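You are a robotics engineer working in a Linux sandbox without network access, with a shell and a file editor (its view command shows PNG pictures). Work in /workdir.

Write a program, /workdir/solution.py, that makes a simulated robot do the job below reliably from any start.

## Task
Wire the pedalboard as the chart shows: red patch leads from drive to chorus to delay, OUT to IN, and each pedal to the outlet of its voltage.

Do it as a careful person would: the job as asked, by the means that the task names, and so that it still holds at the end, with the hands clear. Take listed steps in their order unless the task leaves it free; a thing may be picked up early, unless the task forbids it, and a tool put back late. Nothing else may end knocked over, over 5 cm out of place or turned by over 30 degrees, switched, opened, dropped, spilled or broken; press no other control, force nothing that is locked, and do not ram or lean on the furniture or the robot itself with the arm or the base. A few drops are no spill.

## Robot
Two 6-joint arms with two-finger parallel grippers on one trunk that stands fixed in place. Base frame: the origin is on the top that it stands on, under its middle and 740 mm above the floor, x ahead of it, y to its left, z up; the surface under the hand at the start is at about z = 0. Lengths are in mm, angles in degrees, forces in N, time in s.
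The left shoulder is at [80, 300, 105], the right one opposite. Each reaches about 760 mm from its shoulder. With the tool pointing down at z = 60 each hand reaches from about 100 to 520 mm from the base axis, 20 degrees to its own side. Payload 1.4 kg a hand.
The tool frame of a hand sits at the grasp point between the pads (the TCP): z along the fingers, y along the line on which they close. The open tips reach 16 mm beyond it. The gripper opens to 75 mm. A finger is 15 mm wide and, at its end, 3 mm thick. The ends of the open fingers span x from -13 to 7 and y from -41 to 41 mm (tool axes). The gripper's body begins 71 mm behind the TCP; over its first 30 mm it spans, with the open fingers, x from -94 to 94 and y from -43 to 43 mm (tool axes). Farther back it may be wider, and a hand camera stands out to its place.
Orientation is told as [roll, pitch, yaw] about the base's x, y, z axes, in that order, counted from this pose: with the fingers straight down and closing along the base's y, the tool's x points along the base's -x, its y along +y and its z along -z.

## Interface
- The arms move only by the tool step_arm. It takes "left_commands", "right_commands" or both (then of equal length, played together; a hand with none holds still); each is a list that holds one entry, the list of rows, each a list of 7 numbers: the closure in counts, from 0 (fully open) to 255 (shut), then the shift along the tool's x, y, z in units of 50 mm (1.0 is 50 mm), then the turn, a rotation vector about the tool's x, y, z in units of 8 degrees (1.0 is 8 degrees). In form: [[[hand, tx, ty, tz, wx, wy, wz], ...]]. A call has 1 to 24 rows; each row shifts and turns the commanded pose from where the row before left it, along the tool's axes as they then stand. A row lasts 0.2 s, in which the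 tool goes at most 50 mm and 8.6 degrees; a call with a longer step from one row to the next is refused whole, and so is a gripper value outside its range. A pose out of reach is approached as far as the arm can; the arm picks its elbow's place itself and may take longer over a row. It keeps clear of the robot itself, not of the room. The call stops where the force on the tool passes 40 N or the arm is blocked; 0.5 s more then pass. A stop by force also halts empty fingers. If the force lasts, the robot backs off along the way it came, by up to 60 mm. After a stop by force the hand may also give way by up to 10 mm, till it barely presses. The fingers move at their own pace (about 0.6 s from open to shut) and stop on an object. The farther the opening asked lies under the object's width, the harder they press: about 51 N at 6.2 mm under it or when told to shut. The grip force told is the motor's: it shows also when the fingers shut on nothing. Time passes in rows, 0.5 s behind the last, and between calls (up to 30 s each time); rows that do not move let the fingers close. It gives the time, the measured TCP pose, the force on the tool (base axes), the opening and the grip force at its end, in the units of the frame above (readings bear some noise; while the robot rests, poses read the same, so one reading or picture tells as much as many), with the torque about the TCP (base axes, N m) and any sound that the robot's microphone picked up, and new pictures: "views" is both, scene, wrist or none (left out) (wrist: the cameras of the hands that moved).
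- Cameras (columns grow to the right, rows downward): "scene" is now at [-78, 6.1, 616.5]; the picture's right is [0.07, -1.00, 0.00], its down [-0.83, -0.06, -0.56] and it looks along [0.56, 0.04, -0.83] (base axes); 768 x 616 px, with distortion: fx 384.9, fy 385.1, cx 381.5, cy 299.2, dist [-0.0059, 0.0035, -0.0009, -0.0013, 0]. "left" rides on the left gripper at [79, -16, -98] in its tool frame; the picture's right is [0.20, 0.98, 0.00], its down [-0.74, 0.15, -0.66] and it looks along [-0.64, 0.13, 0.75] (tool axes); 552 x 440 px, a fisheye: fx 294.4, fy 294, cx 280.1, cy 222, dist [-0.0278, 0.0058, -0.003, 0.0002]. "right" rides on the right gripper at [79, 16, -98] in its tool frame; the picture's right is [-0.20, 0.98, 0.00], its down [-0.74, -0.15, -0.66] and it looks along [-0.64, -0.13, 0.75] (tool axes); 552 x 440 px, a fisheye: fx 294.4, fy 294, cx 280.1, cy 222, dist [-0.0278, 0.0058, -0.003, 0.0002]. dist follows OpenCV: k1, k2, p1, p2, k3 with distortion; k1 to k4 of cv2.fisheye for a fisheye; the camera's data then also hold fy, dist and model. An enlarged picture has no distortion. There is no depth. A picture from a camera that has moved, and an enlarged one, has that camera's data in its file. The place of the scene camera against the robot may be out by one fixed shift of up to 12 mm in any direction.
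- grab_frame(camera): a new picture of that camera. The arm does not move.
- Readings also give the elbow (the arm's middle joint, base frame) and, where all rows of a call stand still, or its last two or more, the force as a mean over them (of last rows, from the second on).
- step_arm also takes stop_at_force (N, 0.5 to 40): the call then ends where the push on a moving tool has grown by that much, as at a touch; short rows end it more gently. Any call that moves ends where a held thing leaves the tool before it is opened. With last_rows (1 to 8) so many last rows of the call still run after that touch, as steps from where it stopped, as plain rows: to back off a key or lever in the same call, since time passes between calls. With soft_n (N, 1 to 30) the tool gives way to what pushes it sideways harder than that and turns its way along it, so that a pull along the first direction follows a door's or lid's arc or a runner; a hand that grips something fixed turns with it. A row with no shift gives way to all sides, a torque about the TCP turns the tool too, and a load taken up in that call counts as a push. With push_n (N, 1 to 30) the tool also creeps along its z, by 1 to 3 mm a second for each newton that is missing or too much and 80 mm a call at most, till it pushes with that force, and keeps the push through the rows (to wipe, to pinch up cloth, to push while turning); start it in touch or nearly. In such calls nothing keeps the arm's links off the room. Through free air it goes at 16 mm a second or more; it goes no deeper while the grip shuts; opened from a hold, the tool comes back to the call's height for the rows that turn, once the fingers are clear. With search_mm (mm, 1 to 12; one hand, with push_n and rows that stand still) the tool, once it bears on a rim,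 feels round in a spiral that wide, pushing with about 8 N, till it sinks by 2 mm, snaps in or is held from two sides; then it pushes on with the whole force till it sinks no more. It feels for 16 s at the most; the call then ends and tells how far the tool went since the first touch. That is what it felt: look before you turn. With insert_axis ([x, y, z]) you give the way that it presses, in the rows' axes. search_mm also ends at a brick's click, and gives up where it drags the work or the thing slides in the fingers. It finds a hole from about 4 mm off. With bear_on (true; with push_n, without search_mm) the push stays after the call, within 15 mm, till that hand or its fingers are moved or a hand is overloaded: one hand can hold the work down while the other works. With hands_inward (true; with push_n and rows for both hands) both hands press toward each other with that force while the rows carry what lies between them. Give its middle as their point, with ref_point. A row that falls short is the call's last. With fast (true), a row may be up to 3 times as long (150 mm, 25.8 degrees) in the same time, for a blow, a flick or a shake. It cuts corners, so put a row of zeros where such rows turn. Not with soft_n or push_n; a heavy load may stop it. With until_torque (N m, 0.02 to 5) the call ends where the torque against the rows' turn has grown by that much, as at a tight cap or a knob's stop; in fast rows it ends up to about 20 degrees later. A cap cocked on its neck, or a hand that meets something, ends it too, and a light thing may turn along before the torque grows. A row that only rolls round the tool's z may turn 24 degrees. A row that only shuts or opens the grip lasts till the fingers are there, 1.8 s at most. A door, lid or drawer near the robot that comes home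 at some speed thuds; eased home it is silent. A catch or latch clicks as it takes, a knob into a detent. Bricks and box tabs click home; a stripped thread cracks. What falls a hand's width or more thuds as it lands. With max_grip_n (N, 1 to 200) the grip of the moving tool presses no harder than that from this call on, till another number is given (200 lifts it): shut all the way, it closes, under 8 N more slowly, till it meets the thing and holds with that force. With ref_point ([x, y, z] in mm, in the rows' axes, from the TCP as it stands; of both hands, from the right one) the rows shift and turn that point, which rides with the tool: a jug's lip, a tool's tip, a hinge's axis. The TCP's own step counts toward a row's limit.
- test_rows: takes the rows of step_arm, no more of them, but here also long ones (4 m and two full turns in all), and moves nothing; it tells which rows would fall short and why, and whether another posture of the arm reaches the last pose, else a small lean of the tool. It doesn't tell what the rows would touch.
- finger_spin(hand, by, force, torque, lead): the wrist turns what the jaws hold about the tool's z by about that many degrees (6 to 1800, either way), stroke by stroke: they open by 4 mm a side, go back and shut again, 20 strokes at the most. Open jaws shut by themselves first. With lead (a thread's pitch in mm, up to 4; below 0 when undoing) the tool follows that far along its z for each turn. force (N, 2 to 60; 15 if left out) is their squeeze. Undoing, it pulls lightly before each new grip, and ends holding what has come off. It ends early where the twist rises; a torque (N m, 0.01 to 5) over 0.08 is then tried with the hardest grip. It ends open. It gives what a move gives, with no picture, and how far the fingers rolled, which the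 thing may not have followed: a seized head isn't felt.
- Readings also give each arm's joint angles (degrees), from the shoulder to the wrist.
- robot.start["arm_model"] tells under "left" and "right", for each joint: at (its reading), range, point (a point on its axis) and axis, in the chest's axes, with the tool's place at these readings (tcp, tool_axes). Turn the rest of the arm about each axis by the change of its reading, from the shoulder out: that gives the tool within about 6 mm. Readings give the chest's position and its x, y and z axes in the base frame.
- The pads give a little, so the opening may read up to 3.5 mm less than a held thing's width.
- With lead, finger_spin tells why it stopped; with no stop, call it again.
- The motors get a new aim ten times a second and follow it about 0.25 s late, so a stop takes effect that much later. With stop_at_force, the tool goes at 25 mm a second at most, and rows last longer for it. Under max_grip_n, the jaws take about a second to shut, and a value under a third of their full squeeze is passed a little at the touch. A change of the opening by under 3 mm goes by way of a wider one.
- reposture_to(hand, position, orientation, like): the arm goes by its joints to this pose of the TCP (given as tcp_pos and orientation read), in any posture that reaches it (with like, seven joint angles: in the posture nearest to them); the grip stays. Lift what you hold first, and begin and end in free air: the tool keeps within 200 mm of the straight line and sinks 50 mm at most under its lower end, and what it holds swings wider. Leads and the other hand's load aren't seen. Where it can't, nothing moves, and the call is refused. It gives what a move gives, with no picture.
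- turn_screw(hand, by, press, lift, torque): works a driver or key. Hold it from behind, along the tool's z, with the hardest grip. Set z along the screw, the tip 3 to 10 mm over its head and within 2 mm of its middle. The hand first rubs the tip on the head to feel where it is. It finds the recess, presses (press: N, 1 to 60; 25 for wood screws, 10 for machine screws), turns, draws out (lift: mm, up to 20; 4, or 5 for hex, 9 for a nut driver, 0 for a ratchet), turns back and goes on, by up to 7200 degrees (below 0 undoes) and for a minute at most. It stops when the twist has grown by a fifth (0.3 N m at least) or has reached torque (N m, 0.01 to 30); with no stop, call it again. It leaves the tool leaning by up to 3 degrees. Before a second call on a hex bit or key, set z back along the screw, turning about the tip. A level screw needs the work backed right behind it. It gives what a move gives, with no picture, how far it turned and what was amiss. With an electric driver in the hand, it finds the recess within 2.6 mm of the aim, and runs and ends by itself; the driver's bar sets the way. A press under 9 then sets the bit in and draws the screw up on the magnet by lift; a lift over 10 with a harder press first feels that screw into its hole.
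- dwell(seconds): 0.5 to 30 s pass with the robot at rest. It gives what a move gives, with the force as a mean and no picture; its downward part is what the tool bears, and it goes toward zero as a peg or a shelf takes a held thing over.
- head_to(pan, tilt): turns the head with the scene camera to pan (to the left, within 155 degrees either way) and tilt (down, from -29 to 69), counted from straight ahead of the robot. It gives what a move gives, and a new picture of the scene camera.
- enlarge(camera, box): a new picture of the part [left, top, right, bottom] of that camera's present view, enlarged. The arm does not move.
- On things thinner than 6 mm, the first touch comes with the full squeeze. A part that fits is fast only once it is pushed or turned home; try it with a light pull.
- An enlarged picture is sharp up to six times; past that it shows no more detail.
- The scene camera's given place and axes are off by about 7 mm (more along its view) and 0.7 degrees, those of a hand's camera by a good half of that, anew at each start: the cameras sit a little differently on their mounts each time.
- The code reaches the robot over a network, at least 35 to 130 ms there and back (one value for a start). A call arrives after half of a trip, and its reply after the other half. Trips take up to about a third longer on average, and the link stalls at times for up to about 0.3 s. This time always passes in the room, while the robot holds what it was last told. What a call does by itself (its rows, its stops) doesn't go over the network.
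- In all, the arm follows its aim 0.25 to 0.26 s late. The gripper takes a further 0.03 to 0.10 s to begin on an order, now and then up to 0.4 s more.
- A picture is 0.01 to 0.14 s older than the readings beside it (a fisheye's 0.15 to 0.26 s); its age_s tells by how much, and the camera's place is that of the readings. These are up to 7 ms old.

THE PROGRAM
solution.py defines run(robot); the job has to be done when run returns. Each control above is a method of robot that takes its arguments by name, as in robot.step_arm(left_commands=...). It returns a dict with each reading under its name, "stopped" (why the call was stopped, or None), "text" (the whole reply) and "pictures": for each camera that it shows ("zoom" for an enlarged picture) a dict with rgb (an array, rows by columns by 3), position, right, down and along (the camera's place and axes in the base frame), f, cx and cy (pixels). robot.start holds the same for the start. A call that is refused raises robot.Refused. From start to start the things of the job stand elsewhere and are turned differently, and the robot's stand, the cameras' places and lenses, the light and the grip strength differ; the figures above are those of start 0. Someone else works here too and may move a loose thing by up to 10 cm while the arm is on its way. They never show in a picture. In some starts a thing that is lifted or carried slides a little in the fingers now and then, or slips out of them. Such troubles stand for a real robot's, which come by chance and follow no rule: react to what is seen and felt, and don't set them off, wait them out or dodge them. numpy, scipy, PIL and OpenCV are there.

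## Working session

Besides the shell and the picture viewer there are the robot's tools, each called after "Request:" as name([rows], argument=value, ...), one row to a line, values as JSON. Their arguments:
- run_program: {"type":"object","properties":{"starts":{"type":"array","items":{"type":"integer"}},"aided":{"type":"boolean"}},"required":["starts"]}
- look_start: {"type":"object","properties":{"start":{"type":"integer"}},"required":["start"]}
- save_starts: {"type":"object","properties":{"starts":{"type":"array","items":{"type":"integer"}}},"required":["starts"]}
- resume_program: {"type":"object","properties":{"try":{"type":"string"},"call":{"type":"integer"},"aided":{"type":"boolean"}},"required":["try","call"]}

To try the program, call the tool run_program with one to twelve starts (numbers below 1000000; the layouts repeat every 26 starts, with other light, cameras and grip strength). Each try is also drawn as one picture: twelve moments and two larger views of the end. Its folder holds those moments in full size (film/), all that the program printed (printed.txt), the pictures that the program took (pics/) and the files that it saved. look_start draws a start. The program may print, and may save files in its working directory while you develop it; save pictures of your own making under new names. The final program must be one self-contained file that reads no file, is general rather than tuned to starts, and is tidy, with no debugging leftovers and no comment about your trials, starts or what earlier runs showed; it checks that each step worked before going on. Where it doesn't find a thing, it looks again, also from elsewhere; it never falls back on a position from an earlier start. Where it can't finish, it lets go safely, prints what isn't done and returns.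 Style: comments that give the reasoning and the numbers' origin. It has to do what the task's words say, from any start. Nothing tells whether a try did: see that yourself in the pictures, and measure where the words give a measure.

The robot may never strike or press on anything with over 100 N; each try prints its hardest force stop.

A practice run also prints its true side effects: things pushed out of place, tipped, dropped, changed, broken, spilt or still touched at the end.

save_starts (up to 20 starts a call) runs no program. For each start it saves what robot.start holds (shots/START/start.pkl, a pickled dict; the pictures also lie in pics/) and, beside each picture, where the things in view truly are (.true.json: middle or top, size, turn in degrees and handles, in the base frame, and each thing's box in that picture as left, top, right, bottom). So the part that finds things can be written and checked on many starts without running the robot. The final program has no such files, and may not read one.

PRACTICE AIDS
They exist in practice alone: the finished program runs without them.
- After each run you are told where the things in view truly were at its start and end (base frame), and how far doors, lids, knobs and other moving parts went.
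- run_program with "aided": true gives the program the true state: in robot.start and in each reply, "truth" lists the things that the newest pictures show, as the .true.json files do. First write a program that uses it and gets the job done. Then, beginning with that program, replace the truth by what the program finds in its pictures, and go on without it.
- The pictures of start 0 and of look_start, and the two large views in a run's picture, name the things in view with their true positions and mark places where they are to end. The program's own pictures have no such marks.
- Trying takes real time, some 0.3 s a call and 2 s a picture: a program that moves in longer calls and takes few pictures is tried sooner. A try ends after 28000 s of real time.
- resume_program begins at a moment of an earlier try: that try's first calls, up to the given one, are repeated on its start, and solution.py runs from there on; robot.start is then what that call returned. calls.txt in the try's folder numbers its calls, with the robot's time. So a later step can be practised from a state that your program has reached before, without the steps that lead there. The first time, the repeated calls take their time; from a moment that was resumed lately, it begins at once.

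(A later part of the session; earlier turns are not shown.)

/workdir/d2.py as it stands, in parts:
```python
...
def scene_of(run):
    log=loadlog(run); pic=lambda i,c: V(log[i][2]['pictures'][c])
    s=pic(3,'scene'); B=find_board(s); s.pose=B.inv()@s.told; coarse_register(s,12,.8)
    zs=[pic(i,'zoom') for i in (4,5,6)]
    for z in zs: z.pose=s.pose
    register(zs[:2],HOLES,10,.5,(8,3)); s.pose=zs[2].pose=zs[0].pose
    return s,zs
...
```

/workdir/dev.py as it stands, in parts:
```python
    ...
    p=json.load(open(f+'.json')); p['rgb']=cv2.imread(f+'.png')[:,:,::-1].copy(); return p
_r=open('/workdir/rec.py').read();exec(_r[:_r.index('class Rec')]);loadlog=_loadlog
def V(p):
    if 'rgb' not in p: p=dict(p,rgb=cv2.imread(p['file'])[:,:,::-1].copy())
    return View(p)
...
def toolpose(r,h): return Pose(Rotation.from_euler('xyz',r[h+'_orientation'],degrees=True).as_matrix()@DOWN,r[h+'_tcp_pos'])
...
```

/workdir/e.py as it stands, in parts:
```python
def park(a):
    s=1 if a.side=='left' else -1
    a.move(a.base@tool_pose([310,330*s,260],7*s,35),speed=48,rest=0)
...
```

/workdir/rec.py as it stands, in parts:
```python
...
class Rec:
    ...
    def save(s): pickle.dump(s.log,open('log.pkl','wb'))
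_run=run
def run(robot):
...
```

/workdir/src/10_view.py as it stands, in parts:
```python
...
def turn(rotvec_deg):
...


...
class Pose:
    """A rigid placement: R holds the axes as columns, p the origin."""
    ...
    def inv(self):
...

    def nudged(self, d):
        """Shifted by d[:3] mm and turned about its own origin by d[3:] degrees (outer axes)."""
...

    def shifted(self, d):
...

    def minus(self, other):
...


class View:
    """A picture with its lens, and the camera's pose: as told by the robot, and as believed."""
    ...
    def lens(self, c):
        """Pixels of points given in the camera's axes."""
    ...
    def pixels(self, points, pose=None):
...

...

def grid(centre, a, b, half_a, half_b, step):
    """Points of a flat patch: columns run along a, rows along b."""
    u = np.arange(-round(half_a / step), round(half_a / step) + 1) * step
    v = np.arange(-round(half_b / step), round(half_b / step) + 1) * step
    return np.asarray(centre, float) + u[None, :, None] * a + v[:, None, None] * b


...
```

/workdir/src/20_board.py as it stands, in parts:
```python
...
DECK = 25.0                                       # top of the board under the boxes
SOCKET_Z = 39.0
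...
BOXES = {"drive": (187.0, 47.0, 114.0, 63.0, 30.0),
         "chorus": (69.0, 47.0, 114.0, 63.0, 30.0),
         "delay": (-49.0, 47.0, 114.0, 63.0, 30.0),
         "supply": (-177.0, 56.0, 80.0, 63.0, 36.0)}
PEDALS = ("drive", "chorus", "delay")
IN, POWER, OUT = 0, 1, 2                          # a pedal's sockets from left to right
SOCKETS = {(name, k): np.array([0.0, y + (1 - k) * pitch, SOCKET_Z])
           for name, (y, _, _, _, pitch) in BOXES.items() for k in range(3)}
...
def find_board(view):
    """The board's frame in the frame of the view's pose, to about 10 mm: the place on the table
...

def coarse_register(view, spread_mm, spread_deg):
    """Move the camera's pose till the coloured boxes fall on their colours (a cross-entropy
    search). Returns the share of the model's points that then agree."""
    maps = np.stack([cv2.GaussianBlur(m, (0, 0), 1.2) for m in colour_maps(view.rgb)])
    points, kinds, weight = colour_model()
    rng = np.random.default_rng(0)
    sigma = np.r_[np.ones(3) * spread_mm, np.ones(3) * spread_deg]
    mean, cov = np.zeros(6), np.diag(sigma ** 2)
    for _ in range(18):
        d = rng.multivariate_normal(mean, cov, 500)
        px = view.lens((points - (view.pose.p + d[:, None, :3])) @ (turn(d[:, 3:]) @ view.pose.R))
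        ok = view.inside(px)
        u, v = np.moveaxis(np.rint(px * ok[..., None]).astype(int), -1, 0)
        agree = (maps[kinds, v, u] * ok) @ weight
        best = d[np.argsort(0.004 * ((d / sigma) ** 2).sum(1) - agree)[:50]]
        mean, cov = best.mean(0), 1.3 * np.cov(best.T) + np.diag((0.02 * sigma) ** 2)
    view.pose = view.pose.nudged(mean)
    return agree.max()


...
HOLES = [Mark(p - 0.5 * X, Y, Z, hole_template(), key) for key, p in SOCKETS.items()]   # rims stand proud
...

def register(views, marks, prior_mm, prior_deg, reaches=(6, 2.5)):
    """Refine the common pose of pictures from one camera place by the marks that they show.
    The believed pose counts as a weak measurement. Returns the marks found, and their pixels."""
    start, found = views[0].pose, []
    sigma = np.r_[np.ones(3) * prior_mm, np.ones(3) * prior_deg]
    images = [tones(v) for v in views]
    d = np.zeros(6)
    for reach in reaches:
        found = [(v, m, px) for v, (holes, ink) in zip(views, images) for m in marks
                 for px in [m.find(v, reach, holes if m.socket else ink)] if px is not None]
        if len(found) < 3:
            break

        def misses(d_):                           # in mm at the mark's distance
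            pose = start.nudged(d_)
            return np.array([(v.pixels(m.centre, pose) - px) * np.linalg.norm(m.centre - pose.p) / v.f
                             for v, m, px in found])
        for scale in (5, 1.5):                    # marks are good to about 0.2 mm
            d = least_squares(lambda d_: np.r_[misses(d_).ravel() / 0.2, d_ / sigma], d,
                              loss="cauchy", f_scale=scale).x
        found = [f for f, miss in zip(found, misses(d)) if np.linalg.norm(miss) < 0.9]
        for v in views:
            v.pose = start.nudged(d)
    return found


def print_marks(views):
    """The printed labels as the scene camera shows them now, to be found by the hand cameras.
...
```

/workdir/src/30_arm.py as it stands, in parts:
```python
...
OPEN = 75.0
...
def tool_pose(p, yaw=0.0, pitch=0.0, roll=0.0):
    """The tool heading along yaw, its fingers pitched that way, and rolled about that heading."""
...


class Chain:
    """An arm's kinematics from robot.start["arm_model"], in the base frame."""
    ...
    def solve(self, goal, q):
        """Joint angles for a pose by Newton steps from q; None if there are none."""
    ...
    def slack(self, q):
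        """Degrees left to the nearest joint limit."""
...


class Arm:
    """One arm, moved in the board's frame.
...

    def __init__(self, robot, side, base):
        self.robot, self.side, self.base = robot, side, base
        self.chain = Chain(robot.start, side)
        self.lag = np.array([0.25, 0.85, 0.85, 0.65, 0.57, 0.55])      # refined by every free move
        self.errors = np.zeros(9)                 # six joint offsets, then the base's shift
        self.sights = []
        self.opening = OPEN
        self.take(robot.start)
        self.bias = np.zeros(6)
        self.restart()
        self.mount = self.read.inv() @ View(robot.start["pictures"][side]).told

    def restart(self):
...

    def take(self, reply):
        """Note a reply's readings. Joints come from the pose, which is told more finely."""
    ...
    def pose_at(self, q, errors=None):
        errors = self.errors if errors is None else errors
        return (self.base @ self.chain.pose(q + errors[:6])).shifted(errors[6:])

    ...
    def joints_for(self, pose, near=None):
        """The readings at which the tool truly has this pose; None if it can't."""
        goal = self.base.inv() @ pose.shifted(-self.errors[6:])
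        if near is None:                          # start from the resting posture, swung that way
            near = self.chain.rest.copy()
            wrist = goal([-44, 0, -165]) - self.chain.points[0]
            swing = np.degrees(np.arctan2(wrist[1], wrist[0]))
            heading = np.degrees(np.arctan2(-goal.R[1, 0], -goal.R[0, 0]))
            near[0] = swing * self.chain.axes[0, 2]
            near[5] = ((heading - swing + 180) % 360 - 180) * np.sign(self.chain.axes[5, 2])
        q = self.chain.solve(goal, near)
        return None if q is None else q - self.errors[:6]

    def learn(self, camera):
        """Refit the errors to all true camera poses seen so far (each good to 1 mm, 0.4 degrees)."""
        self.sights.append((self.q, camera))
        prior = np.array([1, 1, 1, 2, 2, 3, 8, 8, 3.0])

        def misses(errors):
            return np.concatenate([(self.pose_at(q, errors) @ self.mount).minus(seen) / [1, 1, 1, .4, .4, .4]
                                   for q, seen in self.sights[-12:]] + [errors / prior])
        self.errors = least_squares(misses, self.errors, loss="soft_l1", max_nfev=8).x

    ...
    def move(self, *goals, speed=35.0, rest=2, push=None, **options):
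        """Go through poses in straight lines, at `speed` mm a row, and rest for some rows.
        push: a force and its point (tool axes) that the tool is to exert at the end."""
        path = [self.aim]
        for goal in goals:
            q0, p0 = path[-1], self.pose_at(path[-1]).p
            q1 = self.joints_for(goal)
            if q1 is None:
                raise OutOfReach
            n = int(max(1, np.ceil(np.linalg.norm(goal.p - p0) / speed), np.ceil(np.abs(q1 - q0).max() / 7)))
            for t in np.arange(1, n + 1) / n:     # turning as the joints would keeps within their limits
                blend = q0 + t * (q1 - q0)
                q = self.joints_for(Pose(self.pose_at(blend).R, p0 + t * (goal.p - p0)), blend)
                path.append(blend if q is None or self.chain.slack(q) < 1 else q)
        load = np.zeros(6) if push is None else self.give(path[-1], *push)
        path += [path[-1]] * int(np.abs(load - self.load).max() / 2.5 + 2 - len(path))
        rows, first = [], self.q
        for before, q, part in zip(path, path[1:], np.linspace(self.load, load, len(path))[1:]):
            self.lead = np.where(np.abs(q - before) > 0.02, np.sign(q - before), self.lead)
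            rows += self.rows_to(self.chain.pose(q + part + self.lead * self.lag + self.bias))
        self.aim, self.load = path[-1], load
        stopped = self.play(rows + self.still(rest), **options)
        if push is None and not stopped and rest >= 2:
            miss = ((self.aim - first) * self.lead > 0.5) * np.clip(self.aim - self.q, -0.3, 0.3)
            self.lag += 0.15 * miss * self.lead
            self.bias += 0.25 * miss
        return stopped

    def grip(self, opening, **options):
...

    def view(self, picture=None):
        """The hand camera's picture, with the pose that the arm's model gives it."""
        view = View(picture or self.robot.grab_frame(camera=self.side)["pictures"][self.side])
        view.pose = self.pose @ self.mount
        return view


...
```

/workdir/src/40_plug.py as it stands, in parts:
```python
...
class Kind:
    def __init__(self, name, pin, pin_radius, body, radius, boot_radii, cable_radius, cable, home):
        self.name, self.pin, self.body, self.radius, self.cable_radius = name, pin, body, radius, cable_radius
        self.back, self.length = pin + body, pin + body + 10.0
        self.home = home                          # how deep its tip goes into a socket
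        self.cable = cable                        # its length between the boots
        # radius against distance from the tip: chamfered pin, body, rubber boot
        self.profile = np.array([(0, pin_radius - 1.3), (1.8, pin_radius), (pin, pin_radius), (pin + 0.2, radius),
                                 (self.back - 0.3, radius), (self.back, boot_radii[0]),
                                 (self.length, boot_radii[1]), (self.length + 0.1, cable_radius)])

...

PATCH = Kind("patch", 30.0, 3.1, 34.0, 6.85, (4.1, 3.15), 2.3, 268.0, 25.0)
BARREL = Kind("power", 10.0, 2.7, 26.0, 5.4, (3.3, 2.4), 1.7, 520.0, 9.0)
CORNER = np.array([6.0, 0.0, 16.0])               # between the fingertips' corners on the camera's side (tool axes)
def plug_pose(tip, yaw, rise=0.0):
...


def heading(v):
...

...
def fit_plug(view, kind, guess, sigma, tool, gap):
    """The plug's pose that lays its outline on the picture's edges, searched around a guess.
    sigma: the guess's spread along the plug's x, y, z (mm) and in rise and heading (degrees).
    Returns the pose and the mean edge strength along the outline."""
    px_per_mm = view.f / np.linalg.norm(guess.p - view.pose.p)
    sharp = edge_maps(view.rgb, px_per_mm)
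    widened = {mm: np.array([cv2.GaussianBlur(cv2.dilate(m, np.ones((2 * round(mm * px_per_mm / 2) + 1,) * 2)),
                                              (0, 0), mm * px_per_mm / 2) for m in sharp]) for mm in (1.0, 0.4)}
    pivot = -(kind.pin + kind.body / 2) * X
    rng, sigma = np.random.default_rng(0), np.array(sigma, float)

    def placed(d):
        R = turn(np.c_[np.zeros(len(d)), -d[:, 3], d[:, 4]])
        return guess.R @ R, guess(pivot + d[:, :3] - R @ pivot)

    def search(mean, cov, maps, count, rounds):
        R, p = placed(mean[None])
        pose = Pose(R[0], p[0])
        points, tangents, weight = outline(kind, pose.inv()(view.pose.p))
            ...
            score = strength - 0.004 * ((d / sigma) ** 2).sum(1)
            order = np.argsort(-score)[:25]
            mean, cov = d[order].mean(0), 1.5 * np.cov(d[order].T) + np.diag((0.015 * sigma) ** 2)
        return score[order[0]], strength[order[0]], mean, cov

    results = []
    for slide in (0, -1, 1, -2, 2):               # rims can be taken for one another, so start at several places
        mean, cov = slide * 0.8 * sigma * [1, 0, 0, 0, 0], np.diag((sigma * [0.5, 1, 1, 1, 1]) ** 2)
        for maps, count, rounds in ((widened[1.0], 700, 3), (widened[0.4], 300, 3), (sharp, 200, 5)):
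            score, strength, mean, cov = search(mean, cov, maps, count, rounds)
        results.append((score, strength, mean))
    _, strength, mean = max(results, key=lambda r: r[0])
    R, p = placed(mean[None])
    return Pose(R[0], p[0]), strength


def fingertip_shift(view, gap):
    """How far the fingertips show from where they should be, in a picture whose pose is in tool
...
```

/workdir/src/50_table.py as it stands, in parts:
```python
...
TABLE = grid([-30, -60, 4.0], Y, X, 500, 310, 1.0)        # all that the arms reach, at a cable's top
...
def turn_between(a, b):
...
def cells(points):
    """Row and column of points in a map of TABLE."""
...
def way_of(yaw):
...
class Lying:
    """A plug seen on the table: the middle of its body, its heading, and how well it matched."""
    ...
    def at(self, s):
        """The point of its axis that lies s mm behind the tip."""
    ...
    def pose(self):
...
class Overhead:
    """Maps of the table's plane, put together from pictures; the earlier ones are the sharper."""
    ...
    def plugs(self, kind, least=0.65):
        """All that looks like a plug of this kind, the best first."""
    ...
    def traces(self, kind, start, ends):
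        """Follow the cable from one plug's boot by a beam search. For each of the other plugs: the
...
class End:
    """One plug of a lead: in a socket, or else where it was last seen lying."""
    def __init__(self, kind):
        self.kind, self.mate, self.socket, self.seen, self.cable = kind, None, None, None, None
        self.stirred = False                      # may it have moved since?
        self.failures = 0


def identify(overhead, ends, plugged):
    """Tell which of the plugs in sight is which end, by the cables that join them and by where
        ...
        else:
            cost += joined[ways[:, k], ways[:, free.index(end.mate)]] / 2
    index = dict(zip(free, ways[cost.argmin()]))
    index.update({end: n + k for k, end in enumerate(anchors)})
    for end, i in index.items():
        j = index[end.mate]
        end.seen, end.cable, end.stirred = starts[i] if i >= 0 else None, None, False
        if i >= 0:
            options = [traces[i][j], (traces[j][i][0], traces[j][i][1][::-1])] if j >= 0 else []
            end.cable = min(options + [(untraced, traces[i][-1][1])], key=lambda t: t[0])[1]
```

View /workdir/v/a.png

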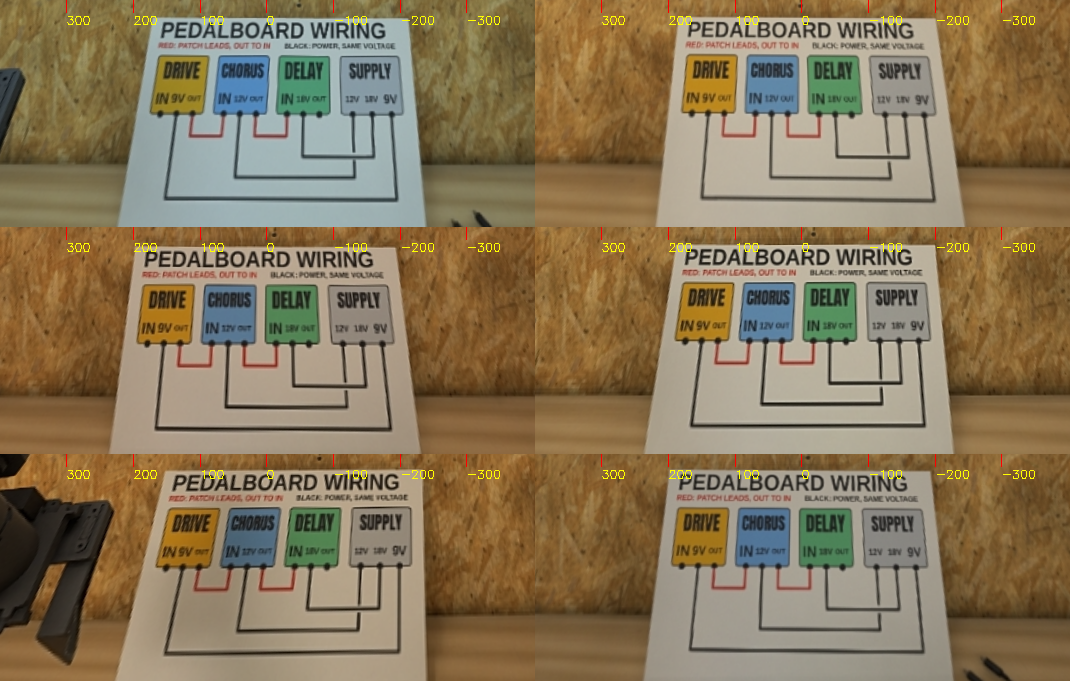

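```bash
cd /workdir; python - <<'E'
import re
p='src/30_arm.py'; s=open(p).read()
s=s.replace('''    def __init__(self, robot, side, base):
        self.robot, self.side, self.base = robot, side, base
        self.chain = Chain(robot.start, side)
        self.lag = np.array([0.25, 0.85, 0.85, 0.65, 0.57, 0.55])      # refined by every free move
        self.errors = np.zeros(9)                 # six joint offsets, then the base's shift
        self.sights = []
        self.opening = OPEN
        self.take(robot.start)
        self.bias = np.zeros(6)
        self.restart()
        self.mount = self.read.inv() @ View(robot.start["pictures"][side]).told
''','''    def __init__(self, robot, side):
        self.robot, self.side, self.base = robot, side, Pose()
        self.chain = Chain(robot.start, side)
        self.lag = np.array([0.35, 0.82, 0.87, 0.6, 0.58, 0.5])        # both refined by every free move
        self.bias = np.array([0, -0.25, -0.08, -0.1, 0, 0])
        self.errors = np.zeros(9)                 # six joint offsets, then the base's shift
        self.sights = []
        self.opening, self.parked = OPEN, False
        self.take(robot.start)
        self.restart()
        self.lens = View(robot.start["pictures"][side])
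        self.mount = self.read.inv() @ self.lens.told
''')
s=s.replace("return (self.base @ self.chain.pose(q + errors[:6])).shifted(errors[6:])","return self.base @ self.chain.pose(q + errors[:6]).shifted(errors[6:])")
s=s.replace("goal = self.base.inv() @ pose.shifted(-self.errors[6:])","goal = (self.base.inv() @ pose).shifted(-self.errors[6:])")
s=s.replace('''        self.sights.append((self.q, camera))
        prior = np.array([1, 1, 1, 2, 2, 3, 8, 8, 3.0])
''','''        self.sights.append((self.q, self.base.inv() @ camera))
        prior = np.array([1, 1, 1, 2, 2, 3, 12, 12, 3.0])
''')
s=s.replace('''            return np.concatenate([(self.pose_at(q, errors) @ self.mount).minus(seen) / [1, 1, 1, .4, .4, .4]
                                   for q, seen in self.sights[-12:]] + [errors / prior])''','''            return np.concatenate([(self.pose_at(q, errors) @ self.mount).minus(self.base @ seen)
                                   / [1, 1, 1, 0.4, 0.4, 0.4] for q, seen in self.sights] + [errors / prior])''')
s=s.replace('''        self.aim, self.load = path[-1], load
''','''        self.aim, self.load, self.parked = path[-1], load, False
''')
s=s[:s.index("    def view(self, picture=None):")]+'''    def park(self):
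        """Up and back over the arm's own base, where it hides nothing from the scene camera."""
        if not self.parked:
            out = 1 if self.side == "left" else -1
            self.move(self.base @ tool_pose([310, 330 * out, 260], 7 * out, 35), speed=48, rest=0)
            self.parked = True

    def view(self):
        """The hand camera's picture, with the pose that the arm's model gives it."""
        view = View(self.robot.grab_frame(camera=self.side)["pictures"][self.side])
        view.pose = self.pose @ self.mount
        return view

    def zoom(self, points):
        """An enlarged picture of these points, with the pose that the arm's model gives it."""
        self.lens.pose = self.pose @ self.mount
        px = self.lens.pixels(points)
        return enlarged(self.robot, self.side, self.lens, (px.min(0) + px.max(0)) / 2, max(110, np.ptp(px, axis=0).max() + 50))


class OutOfReach(Exception):
    """No posture of the arm gives the pose."""


'''
open(p,'w').write(s)

p='src/10_view.py'; s=open(p).read()
s=s.replace('''def grid(centre''','''def enlarged(robot, camera, view, centre, size):
    """A new, enlarged picture of the pixels around `centre` in a camera's view, with that view's pose."""
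    full = np.array(view.rgb.shape[1::-1])
    size = np.minimum(size, full)
    corner = np.clip(centre - size / 2, 0, full - size)
    zoom = View(robot.enlarge(camera=camera, box=[int(v) for v in (*corner, *(corner + size))])["pictures"]["zoom"])
    zoom.pose = view.pose
    return zoom


def grid(centre''')
open(p,'w').write(s)

p='src/20_board.py'; s=open(p).read()
s=s.replace("def coarse_register(view, spread_mm, spread_deg):","def coarse_register(view, sigma):")
s=s.replace('''    rng = np.random.default_rng(0)
    sigma = np.r_[np.ones(3) * spread_mm, np.ones(3) * spread_deg]
''','''    rng, sigma = np.random.default_rng(0), np.array(sigma, float)
''')
s=s.replace("def register(views, marks, prior_mm, prior_deg, reaches=(6, 2.5)):","def register(views, marks, sigma, reaches=(6, 2.5)):")
s=s.replace('''    sigma = np.r_[np.ones(3) * prior_mm, np.ones(3) * prior_deg]
    images''','''    images''')
open(p,'w').write(s)

p='src/50_table.py'; s=open(p).read()
s=s.replace('''            options = [traces[i][j], (traces[j][i][0], traces[j][i][1][::-1])] if j >= 0 else []
            end.cable = min(options + [(untraced, traces[i][-1][1])], key=lambda t: t[0])[1]
''','''            options = [(untraced, traces[i][-1][1], 1)] + [(*traces[i][j], 1), (*traces[j][i], -1)] * (j >= 0)
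            _, line, way = min(options, key=lambda option: option[0])
            end.cable = line[::way]
''').replace("* (j >= 0)","* int(j >= 0)")
open(p,'w').write(s)
s=open('d2.py').read().replace("coarse_register(s,12,.8)","coarse_register(s,[12]*3+[.8]*3)").replace("HOLES,10,.5,(8,3)","HOLES,[10]*3+[.5]*3,(8,3)")
open('d2.py','w').write(s)
E
cat > src/60_bench.py <<'E'
# ---------------------------------------------------------------------------------------------
# The bench: what is known of the scene, and how it is kept up to date
# ---------------------------------------------------------------------------------------------
class Setback(Exception):
    """A step didn't work. The hand lets go safely, and the job goes on from a fresh look."""


def hand_points(opening):
    """Points on the outside of the fingers, the gripper's body, its camera and the wrist (tool axes)."""
    points = [(x, side * (opening / 2 + out), CORNER[2] - up)
              for up in (0, 7, 15, 25, 40, 60) for side in (-1, 1) for out in (0, 3 + 0.4 * up)
              for x in np.linspace(-1 - 0.75 * up, 6 + 0.3 * up, 4)]
    points += itertools.product((-94, -60, -25, 10), (-48, 0, 48), (-71, -130))
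    points += itertools.product((71, 105), (-33, 0, 33), (-88, -122))
    return np.array(points, float)


class Bench:
    def __init__(self, robot):
        self.robot = robot
        self.left, self.right = self.arms = [Arm(robot, side) for side in ("left", "right")]
        self.ends = [End(kind) for kind in [PATCH] * 4 + [BARREL] * 6]
        for k, end in enumerate(self.ends):
            end.mate = self.ends[k ^ 1]
        self.scene = self.overhead = None
        self.labels = []

    @property
    def filled(self):
        return {end.socket: end for end in self.ends if end.socket}

    @property
    def marks(self):
        return [mark for mark in HOLES if mark.socket not in self.filled] + self.labels

    def enlarge_table(self, wide):
        """Three-fold enlargements of the table: left and right in front of the board, and beside it."""
        return [enlarged(self.robot, "scene", wide, wide.pixels(np.array([x, y, 0.0])), np.array([256, 205]))
                for x, y in ((-130, 130), (-130, -280), (110, -370))]

    def find_frame(self):
        """Find the board for the first time, turning the head if it has to. Returns the pictures."""
        for pan, tilt in ((0, 56), (15, 52), (-15, 52), (0, 45)):
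            wide = View(self.robot.head_to(pan=pan, tilt=tilt)["pictures"]["scene"])
            board = find_board(wide)
            if board is None:
                continue
            wide.pose = board.inv() @ wide.told
            coarse_register(wide, [12, 12, 12, 0.8, 0.8, 0.8])
            views = self.enlarge_table(wide)
            if len(register(views[:2], self.marks, [10, 10, 10, 0.5, 0.5, 0.5], (8, 3))) < 6:
                continue
            wide.pose = views[2].pose = views[0].pose
            self.labels = print_marks(views[:2])
            base = wide.pose @ wide.told.inv()    # the robot stands on the same table, so it is level
            board = base.inv()
            for arm in self.arms:
                arm.base = Pose(turn(heading(board.R[:, 0]) * Z), board.p * [1, 1, 0]).inv()
            return views + [wide]
        raise Setback("the pedalboard isn't in sight")

    def follow_frame(self):
        """The head stands still, so what its pictures show to have changed is the board's slide
        over the table. The frame goes with the board. Returns the pictures, None if it is lost."""
        wide = View(self.robot.grab_frame(camera="scene")["pictures"]["scene"])
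        wide.pose, flat = self.scene.pose, [15, 15, 0.01, 0.001, 0.001, 3]
        for search in (False, True):
            if search:
                wide.pose = self.left.base.inv() @ wide.pose
                board = find_board(wide)
                if board is None:
                    return None
                wide.pose = board.inv() @ wide.pose
                coarse_register(wide, [20, 20, 0.01, 0.001, 0.001, 2])
            views = self.enlarge_table(wide)
            if len(register(views[:2], self.marks, flat, (8, 3))) >= 8:
                wide.pose = views[2].pose = views[0].pose
                for arm in self.arms:
                    arm.base = wide.pose @ self.scene.pose.inv() @ arm.base
                return views + [wide]
        return None

    def look(self):
        """Take the arms out of the way, and find the board and all loose plugs."""
        for arm in self.arms:
            arm.park()
        views = (self.scene and self.follow_frame()) or self.find_frame()
        self.scene, self.overhead = views[-1], Overhead(views)
        for kind in (PATCH, BARREL):
            ends = [end for end in self.ends if end.kind is kind]
            if not all(end.socket for end in ends):
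                identify(self.overhead, ends, {end: self.projected(end) for end in ends if end.socket})

    def projected(self, end):
        """Where a plug in a socket shows in the table's plane."""
        kind, eye = end.kind, self.scene.pose.p
        middle = SOCKETS[end.socket] + (kind.home - kind.length) * X
        boot = eye + (middle - eye) * (eye[2] - TABLE[0, 0, 2]) / (eye[2] - SOCKET_Z)
        return Lying(kind, boot + (kind.body / 2 + 10) * X, 0.0)

    def sight(self, arm, rough=False):
        """The tool's true pose by the marks that its camera sees; None if they aren't found."""
        view = arm.view()
        believed = view.pose
        for search in (True,) if rough else (False, True):
            if search:
                view.pose = believed
                coarse_register(view, [15, 15, 15, 3, 3, 3])
            found = register([view], self.marks, [5, 5, 5, 2, 2, 2])
            if len(found) >= 6:
                print("   sight", arm.side, len(found), view.pose.minus(believed))
                return view.pose @ arm.mount.inv()
        print("   sight failed", len(found))
        return None

    def calibrate(self, arm):
        """Find where the camera sits against the fingertips, and then the arm's errors."""
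        out = 1 if arm is self.left else -1
        near = np.clip(arm.base([0, 200 * out, 0])[1], -190, 170)
        arm.opening, cameras, brightest = 40, [], 0
        for x, y, z, yaw, pitch in ((-80, near, 110, 0, 20), (-110, near + 70 * out, 110, -50 * out, 25),
                                    (-110, near - 90 * out, 110, 35 * out, 15), (-200, near, 80, 0, 0)):
            arm.move(tool_pose([x, y, z], yaw, pitch), speed=48, rest=3)
            tips = arm.zoom(arm.pose([CORNER + 22 * Y, CORNER - 22 * Y]))
            brightest = np.maximum(brightest, tips.rgb)
            if not cameras:
                arm.mount = arm.read.inv() @ tips.told
            tool = self.sight(arm, rough=True)
            if tool is not None:
                arm.learn(tool @ arm.mount)
            cameras.append(tool)
        tips.rgb, tips.pose = brightest, arm.mount
        shift = fingertip_shift(tips, arm.gap)
        print("   tips", shift, arm.mount.p)
        if shift is not None:
            arm.mount = arm.mount.shifted(-shift)
        arm.refit()
        print("   errors", arm.errors, [np.abs((arm.pose_at(q) @ arm.mount).minus(arm.base @ c)).max().round(1) for q, c in arm.sights])

    def obstacles(self):
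        """Boxes (low corner, high corner) that the hands must keep out of."""
        boxes = [((-13, -253, 0), (140, 253, DECK + 3)),          # the board
                 ((175, -220, 0), (400, 220, 320)),               # the chart behind it
                 ((-900, -900, 0), (900, -590, 900))]             # the wall on its right
        for name, (y, half, depth, top, _) in BOXES.items():
            boxes.append(((0, y - half, 0), (depth, y + half, top)))
            if name in PEDALS:                    # knobs and switch
                boxes.append(((22, y - half, 0), (depth, y + half, top + 22)))
        for socket, end in self.filled.items():
            y, r = SOCKETS[socket][1], end.kind.radius
            boxes.append(((end.kind.home - end.kind.length, y - r, 0), (0, y + r, SOCKET_Z + r)))
        for x, y, half, top in ((60, 300, 55, 160), (60, -300, 55, 160), (0, 0, 55, 700)):   # the robot's feet
            centre = self.left.base([x, y, 0])
            boxes.append((centre - [half, half, 0], centre + [half, half, top]))
        return np.array(boxes, float)

    def room(self, tool, opening):
        """The least distance between the hand in this pose and an obstacle."""
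        points, boxes = tool(hand_points(opening))[:, None], self.obstacles()
        return np.linalg.norm(np.maximum(np.maximum(boxes[:, 0] - points, points - boxes[:, 1]), 0), axis=-1).min()

    def clutter(self, but):
        """A map of the table that is 1 where a cable or a plug lies, save the plug of the end `but`."""
        things = np.maximum(self.overhead.maps["black"], self.overhead.maps["red"])
        for end in self.ends:
            if end.seen and not end.socket:
                for s0, s1, r in ((0, end.kind.pin, 3), (end.kind.pin, end.kind.back, end.kind.radius)):
                    s, t = np.meshgrid(np.arange(s0, s1, 0.7), np.arange(-r, r, 0.7))
                    things[cells(end.seen.at(s) + t[..., None] * way_of(end.seen.yaw + 90))] = end is not but
        return things


E
cat > src/70_hand.py <<'E'
# ---------------------------------------------------------------------------------------------
# What a hand does with a plug
# ---------------------------------------------------------------------------------------------
HOVER = 24.0                                      # fingertips over the table for a close look: 10 above a plug
CARRY = 100.0                                     # a carried plug's height: above the knobs
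MOUTH = np.array([0.0, 0.2, 0.45])                # a socket's axis, against where its dark disc shows


def grip_on(kind, s, pitch, reverse=False):
    """A lying plug's pose in tool axes, with the fingertips on the table s mm behind its tip."""
    tool = tool_pose([0, 0, 0], 180 * reverse, pitch)
    return tool.shifted(-tool(CORNER)).inv() @ plug_pose([s, 0, kind.radius], 0)


def opening_for(kind):
    return 2 * kind.radius + 10                   # 5 mm a side: twice the error after a close look


def raised(pose, z):
    return Pose(pose.R, [*pose.p[:2], z])


def go(arm, *goals, **options):
    """A move through free air."""
    stopped = arm.move(*goals, **options)
    if stopped:
        raise Setback(f"the {arm.side} arm was stopped ({stopped})")
    miss = goals[-1].minus(arm.pose)
    if np.linalg.norm(miss[:3]) > 20 or np.linalg.norm(miss[3:]) > 8:
        arm.restart()
        raise Setback(f"the {arm.side} arm fell short")


def check_hold(arm, kind):
    """The pads give about 1.2 mm, so the opening reads that much under the plug's width."""
    if not -3.0 < arm.gap - 2 * kind.radius < 0.3:
        raise Setback(f"the {arm.side} hand doesn't hold the {kind.name} plug alone (opening {arm.gap:.1f})")


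def close_look(arm, kind, guess, sigma):
    """The plug's pose in an enlarged picture of the hand camera."""
    view = arm.zoom(guess([0 * X, -kind.length * X]))
    plug, strength = fit_plug(view, kind, guess, sigma, arm.pose, arm.gap)
    print("   fit", round(strength, 2), guess.R.T @ (plug(-kind.back * X) - guess(-kind.back * X)), guess.R.T @ plug.minus(guess)[3:])
    note("fit", view=view.pose, kind=kind.name, guess=guess, plug=plug, tool=arm.pose, gap=arm.gap, sigma=sigma)
    if strength < 0.3:
        raise Setback(f"the {kind.name} plug isn't where it should be")
    return plug


def pick(arm, end, held):
    """Take a lying plug, so that it has the pose `held` in tool axes, and lift it."""
    kind = end.kind
    arm.opening = opening_for(kind)
    tool = end.seen.pose @ held.inv()
    go(arm, tool.shifted(CARRY * Z), tool.shifted(HOVER * Z), speed=45, rest=3)
    plug = close_look(arm, kind, end.seen.pose, [5, 5, 2, 1.5, 6])
    middle = plug(-(kind.pin + kind.body / 2) * X)
    tool = Lying(kind, middle, heading(plug.R[:, 0])).pose.shifted((middle[2] - kind.radius) * Z) @ held.inv()
    # Aim 1 mm into the table: the soft joints then rest the fingertips on it with a few newtons.
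    go(arm, tool.shifted(HOVER * Z), tool.shifted(-Z), speed=12)
    print("   down", arm.pose.minus(tool), arm.force)
    end.stirred = end.mate.stirred = True
    arm.grip(0)
    check_hold(arm, kind)
    go(arm, tool.shifted(25 * Z), tool.shifted(CARRY * Z), speed=25, rest=0)
    print("   gap", arm.gap)
    check_hold(arm, kind)


def let_go(arm, kind, rise=CARRY):
    """Open just enough and rise straight up."""
    arm.grip(2 * kind.radius + 8)
    tool = arm.pose
    arm.move(tool.shifted(20 * Z), raised(tool, max(tool.p[2] + 25, rise + 20)), speed=30, rest=0)


def lay(arm, end, held, spot):
    """Put the held plug down at a spot, without a drop."""
    tool = spot.pose @ held.inv()
    go(arm, tool.shifted(0.6 * CARRY * Z), speed=25, rest=0)
    check_hold(arm, end.kind)
    arm.move(tool.shifted(10 * Z), tool, speed=15)
    let_go(arm, end.kind)
    end.seen = spot


def insert(bench, arm, end, socket, held, via=()):
    """Carry the held plug to a socket and push it home, steering by the hand camera."""
    kind, mouth = end.kind, Pose(p=SOCKETS[socket] + MOUTH)
    error = np.zeros(6)                           # the plug's true pose against the arm's model of it

    def tool_at(depth):
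        return mouth.shifted(depth * X).nudged(-error) @ held.inv()

    def measure(learn=False):
        """The plug's tip and axis against the socket's mouth."""
        tool = bench.sight(arm)
        if tool is None:
            raise Setback("the hand camera doesn't find the board")
        if learn and np.linalg.norm(tool.p - arm.pose.p) < 12:
            arm.learn(tool @ arm.mount)
        error[:] = (tool @ held).minus(arm.pose @ held)
        print("   tip", (tool @ held).minus(mouth), arm.force, arm.gap)
        return (tool @ held).minus(mouth)

    front = tool_at(-22)
    go(arm, *[plug @ held.inv() for plug in via], front.shifted((CARRY - SOCKET_Z) * Z), front.shifted(8 * Z),
       speed=30, rest=3)
    check_hold(arm, kind)
    held = arm.pose.inv() @ close_look(arm, kind, arm.pose @ held, [3.5, 0.8, 2, 4, 1.5])
    measure(learn=True)
    for attempt in range(5):
        go(arm, tool_at(-10), tool_at(-4), speed=5, rest=3)
        miss = measure()
        for _ in range(2):
            if np.hypot(miss[1], miss[2]) < 1.5:
                break
            arm.move(tool_at(-3.5), speed=5, rest=3)
            miss = measure()
        arm.move(tool_at(4), speed=3, rest=3, push=(2 * X, held.p))
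        depth = measure()[0]
        if depth > 2.5:
            break
    else:
        raise Setback(f"the {kind.name} plug doesn't enter {socket}")
    for force in kind.forces:
        arm.move(tool_at(min(depth + 8, kind.home)), speed=4, rest=2, push=(force * X, held.p))
        print("   pushed", force)
        depth = measure()[0]
        if depth > kind.home - 0.6:
            break
    arm.move(tool_at(depth), speed=4, push=(0 * X, held.p))
    measure()
    end.socket = socket
    let_go(arm, kind)


E
cat > src/80_job.py <<'E'
# ---------------------------------------------------------------------------------------------
# Planning
# ---------------------------------------------------------------------------------------------
# The chart: patch leads from OUT to IN; the supply's outlets are 12 V, 18 V and 9 V from the left,
# and drive, chorus and delay take 9 V, 12 V and 18 V.
CHART = [(PATCH, ("drive", OUT), ("chorus", IN)), (PATCH, ("chorus", OUT), ("delay", IN)),
         (BARREL, ("supply", 2), ("drive", POWER)), (BARREL, ("supply", 0), ("chorus", POWER)),
         (BARREL, ("supply", 1), ("delay", POWER))]
NEVER = 1000.0


def strain(arm, *tools):
    """What the poses cost an arm: nothing well within its joints' ranges, NEVER beyond them."""
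    q, worst = None, 0.0
    for tool in tools:
        q = arm.joints_for(tool, q)
        if q is None or arm.chain.slack(q) < 4 or q[2] > 150:
            return NEVER
        worst = max(worst, 1 - arm.chain.slack(q) / 15, (q[2] - 125) / 25)
    return 2 * worst


def crowding(things, lying, s, reverse):
    """How much lies where the two fingers come down beside a plug, from 0 to 1."""
    r = lying.kind.radius
    along, aside = np.meshgrid(s + (1 if reverse else -1) * np.arange(-3, 17.0), np.arange(r + 2.5, r + 11))
    return max(things[cells(lying.at(along) + side * aside[..., None] * way_of(lying.yaw + 90))].mean()
               for side in (-1, 1))


def grips(bench, end, things):
    """The ways to take a lying plug: cost, arm, the plug's pose in tool axes, and whether it can
    go into a socket when held so."""
    kind, ways = end.kind, []
    for reverse, pitch in itertools.product((False, True), (20, 30, 40, 8)):
        options = []
        for s in kind.grips:
            s -= 11 * reverse                     # the pads reach about that far ahead of their corners
            held = grip_on(kind, s, pitch, reverse)
            room = bench.room(end.seen.pose @ held.inv(), opening_for(kind))
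            options.append((NEVER if room < 1.5 else 25 * crowding(things, end.seen, s, reverse)
                            + max(0, 8 - room) / 2 + 0.1 * len(options), held))
        cost, held = min(options, key=lambda option: option[0])
        tool = end.seen.pose @ held.inv()
        for arm in bench.arms if cost < NEVER else []:
            total = cost + abs(pitch - 20) / 12 + strain(arm, tool, tool.shifted(CARRY * Z))
            if total < NEVER:
                ways.append((total + 3 * end.failed.count((arm, reverse)), arm, held, reverse))
    return ways


def socket_strain(arm, kind, socket, held):
    tool = Pose(p=SOCKETS[socket]) @ held.inv()
    return strain(arm, tool.shifted(kind.home * X), tool.shifted([-22, 0, CARRY - SOCKET_Z]))


def best_spot(bench, end, socket, arm, held, things):
    """Where an arm can lay a plug so that a hand that serves the socket takes it easily: cost, spot."""
    kind = end.kind
    usual = grip_on(kind, kind.grips[0], 20)
    takers = [a for a in bench.arms if min(socket_strain(a, kind, socket, grip_on(kind, kind.grips[0], pitch))
                                           for pitch in (20, 30)) < NEVER]
    free = cv2.distanceTransform((np.maximum(things, bench.overhead.maps["hidden"]) < 0.5).astype(np.uint8), cv2.DIST_L2, 3)
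    spots = []
    for x, y, yaw in itertools.product(range(-70, -300, -20), range(-400, 300, 20), range(-80, 81, 20)):
        spot = Lying(kind, (x, y), yaw)
        boot = spot.at(kind.length)
        span = np.linalg.norm(boot - (SOCKETS[end.mate.socket][:2] - [45, 0] if end.mate.socket else
                                      end.mate.seen.middle if end.mate.seen else boot))
        cost = (max(0, 32 - free[cells(spot.at(np.linspace(0, kind.length, 5)))].min()) / 4
                + np.linalg.norm(spot.middle - end.seen.middle) / 200 + turn_between(yaw, end.seen.yaw) / 60
                + max(0, span / kind.cable - 0.7) * 40)
        spots.append((cost, spot))
    spots.sort(key=lambda option: option[0])
    best = NEVER, None
    for cost, spot in spots:
        if cost >= best[0]:
            break
        tool = spot.pose @ held.inv()
        if not arm.may_reach(tool) or not any(a.may_reach(spot.pose @ usual.inv(), 25) for a in takers):
            continue
        cost += strain(arm, tool, tool.shifted(CARRY * Z)) + NEVER * (bench.room(tool, opening_for(kind)) < 15)
        # The cable's spring may turn the plug when it is let go.
        cost += min(max(strain(a, Lying(kind, spot.middle, spot.yaw + d).pose @ usual.inv()) for d in (-25, 25))
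                    for a in takers)
        best = min(best, (cost, spot), key=lambda option: option[0])
    return best


def tasks(bench):
    """The pairs of loose end and socket that the chart's first open connection allows."""
    for kind, *sockets in CHART:
        done = [bench.filled[s] for s in sockets if s in bench.filled]
        if len(done) == 1:
            return [(done[0].mate, s) for s in sockets if s not in bench.filled]
        if not done:
            return [(end, sockets[0]) for end in bench.ends if end.kind is kind and not end.socket and not end.mate.socket]
    return []


def step(bench):
    options = []
    for end, socket in tasks(bench):
        if end.seen is None:
            continue
        things = bench.clutter(end)
        extra = 0.0
        if not end.mate.socket:
            extra = np.linalg.norm(end.seen.middle - SOCKETS[socket][:2]) / 100 if end.kind is PATCH else -end.seen.middle[1] / 100
            if end.kind is PATCH and end.mate.seen:
                extra += 5 * ((end.mate.seen.middle - end.seen.middle) @ way_of(end.seen.yaw + 90) > 0)
        for cost, arm, held, reverse in grips(bench, end, things):
            direct = NEVER if reverse else socket_strain(arm, end.kind, socket, held)
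            options.append((cost + extra + min(direct, 6), end, socket, arm, held, reverse, direct < NEVER, things))
    if not options:
        raise Setback("no plug can be taken")
    options.sort(key=lambda option: option[0])
    for cost, end, socket, arm, held, reverse, direct, things in options:
        spot = None if direct else best_spot(bench, end, socket, arm, held, things)[1]
        if direct or spot:
            break
    else:
        raise Setback("no spot")
    print("STEP", bench.ends.index(end), end.seen.middle, round(end.seen.yaw), socket, arm.side, "cost", round(cost, 1), "pitch", round(np.degrees(np.arcsin(held.R[2, 0]))), "reverse", reverse,
          "direct" if direct else ("lay", spot.middle, spot.yaw))
    try:
        pick(arm, end, held)
        if direct:
            via = []
            if end.kind is PATCH and not end.mate.socket:
                via = [Pose(p=SOCKETS[socket] + [-50, -110, 40])]
            insert(bench, arm, end, socket, held, via)
        else:
            lay(arm, end, held, spot)
    except (Setback, OutOfReach) as setback:
        print("SETBACK", repr(setback))
        end.failed.append((arm, reverse))
        if arm.opening == 0 and arm.gap > 3 and arm.pose(CORNER)[2] > 10:
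            tool = arm.pose
            tool = tool.shifted(min(0, -80 - (tool @ held).p[0]) * X)
            arm.move(tool, tool.shifted(-tool(CORNER)[2] * Z), speed=20)
        let_go(arm, end.kind)


def run(robot):
    bench = Bench(robot)
    bench.look()
    for arm in bench.arms:
        bench.calibrate(arm)
        arm.park()
    for _ in range(STEPS):
        if not tasks(bench):
            break
        note("look", bench=bench)
        try:
            step(bench)
        except Setback as setback:
            print("SETBACK", setback)
            break
        bench.look()
    note("look", bench=bench)
E
python - <<'E'
p='/workdir/src/30_arm.py'; s=open(p).read()
s=s.replace('''        self.sights.append((self.q, self.base.inv() @ camera))
''','''        self.sights.append((self.q, self.base.inv() @ camera))
        self.refit()

    def refit(self):
''')
s=s.replace('''    def learn(self''','''    def may_reach(self, tool, margin=0.0):
        """A quick test: the wrist lies within the arm's length, and the roll within its range."""
        tool = self.base.inv() @ tool
        wrist = (tool([-44, 0, -165]) - self.chain.points[0])[:2]
        return (np.linalg.norm(wrist) < 520 - margin
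                and turn_between(heading(-tool.R[:, 0]), heading(wrist)) < 125 - margin)

    def learn(self''')
open(p,'w').write(s)
p='/workdir/src/40_plug.py'; s=open(p).read()
s=s.replace("cable_radius, cable, home):","cable_radius, cable, home, grips, forces):")
s=s.replace("        self.cable = cable ","        self.grips, self.forces = grips, forces\n        self.cable = cable ")
s=s.replace("2.3, 268.0, 25.0)","2.3, 268.0, 25.0, (51, 55, 47, 59, 63), (6, 12, 15, 17, 19, 21))").replace("1.7, 520.0, 9.0)","1.7, 520.0, 12.0, (31, 34, 28, 37), (3, 4, 6, 8, 10, 12, 14))")
s=s.replace("for mm in (1.0, 0.4)}","for mm in (2.4, 1.0, 0.4)}")
s=s.replace("for maps, count, rounds in ((widened[1.0], 700, 3),","for maps, count, rounds in ((widened[2.4], 700, 2 * (sigma[1] > 2)), (widened[1.0], 700, 3),")
s=s.replace("            score, strength, mean, cov = search(mean, cov, maps, count, rounds)","            if rounds:\n                score, strength, mean, cov = search(mean, cov, maps, count, rounds)")
open(p,'w').write(s)
p='/workdir/src/50_table.py'; s=open(p).read()
s=s.replace("        self.failures = 0","        self.failed = []")
open(p,'w').write(s)

# dev hooks
p='/workdir/rec.py'; s=open(p).read()
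s=s[:s.index("_run=run")]+'''def _top(o,plugs=(),lines=()):
    im=np.ascontiguousarray(o.rgb.copy())
    P=lambda p:tuple(int(v) for v in cells(p)[::-1])
    for k,l in enumerate(lines):
        if l is not None:
            for p in l[::2]: cv2.circle(im,P(p),1,[(0,255,255),(255,0,255),(255,255,0),(255,255,255),(80,160,255)][k//2%5],-1)
    for p in plugs:
        if p: cv2.line(im,P(p.at(0.)),P(p.at(p.kind.length)),(0,255,0),1); cv2.circle(im,P(p.at(0.)),2,(0,255,0),-1)
    im=np.ascontiguousarray(im[::-1,::-1])
    for k,p in enumerate(plugs):
        if p:
            c=P(p.at(-8.)); cv2.putText(im,'%d'%k,(im.shape[1]-c[0],im.shape[0]-c[1]),0,.45,(255,255,255),1)
    return im.clip(0,255).astype(np.uint8)
_run=run
def run(robot):
    global print, note
    import builtins, traceback, time
    np.set_printoptions(precision=1,suppress=True,linewidth=200)
    robot=Rec(robot,globals().get('RESUME'))
    out=open('out.txt','w'); notes=[]
    plain=lambda v:(v.R,v.p) if isinstance(v,Pose) else v
    def print(*a):
        t=[r['t'] for _,_,r in robot.log if 't' in r][-1]
        builtins.print(f'[{len(robot.log)-1} {t:.0f}s]',*a,file=out,flush=True)
    def note(what,bench=None,**k):
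        n=len(robot.log)-1
        if bench:
            cv2.imwrite(f'top_{n:03d}.jpg',_top(bench.overhead,[e.seen for e in bench.ends],[None if e.socket else e.cable for e in bench.ends])[...,::-1])
            k=dict(scene=bench.scene.pose,base=bench.left.base,sockets=[e.socket for e in bench.ends])
            print('look base',bench.left.base.p[:2],round(heading(bench.left.base.R[:,0]),1),[None if e.socket else e.seen and round(float(e.seen.score),2) for e in bench.ends])
        notes.append((what,n,{a:plain(b) for a,b in k.items()}))
    try: _run(robot)
    except Exception: print(traceback.format_exc())
    finally: robot.save(); pickle.dump(notes,open('notes.pkl','wb'))
'''
open(p,'w').write(s)
E
echo "STEPS=7" > e.py; cat > mk.sh <<'E'
cd /workdir; cat src/*.py e.py rec.py > solution.py; python -m pyflakes solution.py 2>/dev/null | grep -v "note\|redefinition"; python -c "compile(open('solution.py').read(),'s','exec')"
E
sh mk.sh; python - <<'E'
from dev import *
import types
log=loadlog('012_start26'); st=log[0][2]
c=Chain(st,'left')
for r in (300,400,450,480,500,520,540):
    print(r,[ (lambda q:None if q is None else q.round().tolist())(c.solve(tool_pose([60+r,300,17],0,p),c.rest)) for p in (20,40)])
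for r in (80,120,160,200): print(r,[ (lambda q:None if q is None else q.round().tolist())(c.solve(tool_pose([60+r,300,17],0,p),c.rest)) for p in (8,20)])
E
```

```text
300 [[-0.0, 3.0, 127.0, 30.0, 90.0, -0.0], [-0.0, -12.0, 148.0, 4.0, 90.0, -0.0]]
400 [[-0.0, 23.0, 102.0, 35.0, 90.0, -0.0], [-0.0, 10.0, 126.0, 4.0, 90.0, -0.0]]
450 [[-0.0, 34.0, 86.0, 41.0, 90.0, -0.0], [-0.0, 20.0, 113.0, 7.0, 90.0, -0.0]]
480 [[-0.0, 40.0, 74.0, 45.0, 90.0, -0.0], [-0.0, 26.0, 105.0, 9.0, 90.0, -0.0]]
500 [[-0.0, 46.0, 65.0, 49.0, 90.0, -0.0], [-0.0, 29.0, 99.0, 12.0, 90.0, -0.0]]
520 [[-0.0, 52.0, 55.0, 54.0, 90.0, -0.0], [-0.0, 33.0, 93.0, 14.0, 90.0, -0.0]]
540 [[-0.0, 59.0, 40.0, 61.0, 90.0, -0.0], [-0.0, 38.0, 86.0, 17.0, 90.0, -0.0]]
80 [[-0.0, -43.0, 155.0, 60.0, 90.0, -0.0], [-0.0, -61.0, 159.0, 62.0, 90.0, -0.0]]
120 [[-0.0, -30.0, 150.0, 51.0, 90.0, -0.0], [-0.0, -47.0, 157.0, 50.0, 90.0, -0.0]]
160 [[-0.0, -19.0, 144.0, 46.0, 90.0, -0.0], [-0.0, -33.0, 153.0, 40.0, 90.0, -0.0]]
200 [[-0.0, -9.0, 137.0, 44.0, 90.0, -0.0], [-0.0, -21.0, 147.0, 35.0, 90.0, -0.0]]
```

```bash
cd /workdir; python - <<'E'
from dev import *
for n in (26,27,28,29):
    log=loadlog(f'012_start{n}')
    for h,i in (('left',7),('right',9)):
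        a=toolpose(log[0][2],h).inv()@V(log[0][2]['pictures'][h]).told
        b=toolpose(log[i][2],h).inv()@V(log[i][2]['pictures'][h]).told
        print(n,h,a.p,a.minus(b))
E
python - <<'E'
p='/workdir/src/80_job.py'; s=open(p).read()
s=s.replace(" or q[2] > 150:",":").replace(", (q[2] - 125) / 25)",")")
open(p,'w').write(s)
E
```

```text
26 left [ 78.14 -15.58 -98.97] [ 0.47 -0.28 -0.46  0.    0.04 -0.03]
26 right [ 78.9   15.91 -96.87] [-0.66 -0.48  0.48 -0.03 -0.02 -0.01]
27 left [ 77.74 -15.93 -98.82] [ 0.21 -0.09 -0.14 -0.05  0.05  0.  ]
27 right [ 79.09  16.62 -97.34] [-0.28  0.25  0.13  0.02 -0.02  0.05]
28 left [ 78.97 -17.04 -98.74] [ 0.75  0.04  0.09  0.06 -0.04  0.01]
28 right [ 78.26  16.22 -97.05] [-0.08 -0.07  0.1   0.06 -0.02 -0.02]
29 left [ 79.72 -15.42 -98.81] [ 0.74  0.18  0.43 -0.04 -0.01  0.03]
29 right [ 78.65  15.48 -96.83] [-0.26 -0.27  0.05 -0.    0.04  0.02]
```

```bash
cd /workdir; python - <<'E'
p='/workdir/src/60_bench.py'; s=open(p).read()
s=s.replace('''            if not cameras:
                arm.mount = arm.read.inv() @ tips.told
''','').replace("            cameras.append(tool)\n","").replace("arm.opening, cameras, brightest = 40, [], 0","arm.opening, brightest = 40, 0")
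open(p,'w').write(s)
E
sh mk.sh
```

```text
(no output)
```

Request:
run_program(starts=[34])

```text
start 34: the program ran to its end; ended at 308 s after 227 calls; force stops 0; side effects: none; picture: runs/013_start34/film.png
truly, at the start (base frame, mm): red patch lead middle [144.0, 331.0, 3.0]; patch plug middle [204.0, 246.0, 7.0], turned -22.0 degrees; patch plug middle [167.0, 230.0, 7.0], turned -30.0 degrees; red patch lead middle [267.0, 366.0, 3.0]; patch plug middle [301.0, 267.0, 7.0], turned -38.0 degrees; patch plug middle [262.0, 262.0, 7.0], turned -45.0 degrees; black power lead middle [228.0, -26.0, 4.0]; black power plug middle [139.0, 96.0, 5.0], turned -150.0 degrees; black power plug middle [172.0, 112.0, 5.0], turned -157.0 degrees; black power lead middle [262.0, -87.0, 7.0]; black power plug middle [269.0, 63.0, 5.0], turned 166.0 degrees; black power plug middle [306.0, 56.0, 5.0], turned 176.0 degrees; black power lead middle [321.0, -139.0, 4.0]; black power plug middle [473.0, -148.0, 5.0], turned -103.0 degrees; black power plug middle [462.0, -188.0, 5.0], turned -103.0 degrees; pedalboard middle [416.0, 204.0, 40.0], turned -91.0 degrees
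truly, at the end (base frame, mm): red patch lead middle [237.0, 216.0, 29.0]; patch plug middle [339.0, 243.0, 40.0], turned 87.0 degrees; patch plug middle [339.0, 185.0, 40.0], turned 89.0 degrees; red patch lead middle [238.0, 336.0, 30.0]; patch plug middle [342.0, 361.0, 40.0], turned 82.0 degrees; patch plug middle [337.0, 303.0, 40.0], turned 90.0 degrees; black power lead middle [215.0, -12.0, 6.0]; black power plug middle [233.0, 41.0, 6.0], turned -78.0 degrees; black power plug middle [157.0, 139.0, 6.0], turned -154.0 degrees; black power lead middle [261.0, -58.0, 9.0]; black power plug middle [330.0, -8.0, 40.0], turned -85.0 degrees; black power plug middle [311.0, 91.0, 6.0], turned 168.0 degrees; black power lead middle [318.0, -115.0, 4.0]; black power plug middle [459.0, -144.0, 6.0], turned -115.0 degrees; black power plug middle [457.0, -187.0, 6.0], turned -87.0 degrees; pedalboard middle [417.0, 204.0, 40.0], turned -91.0 degrees
```

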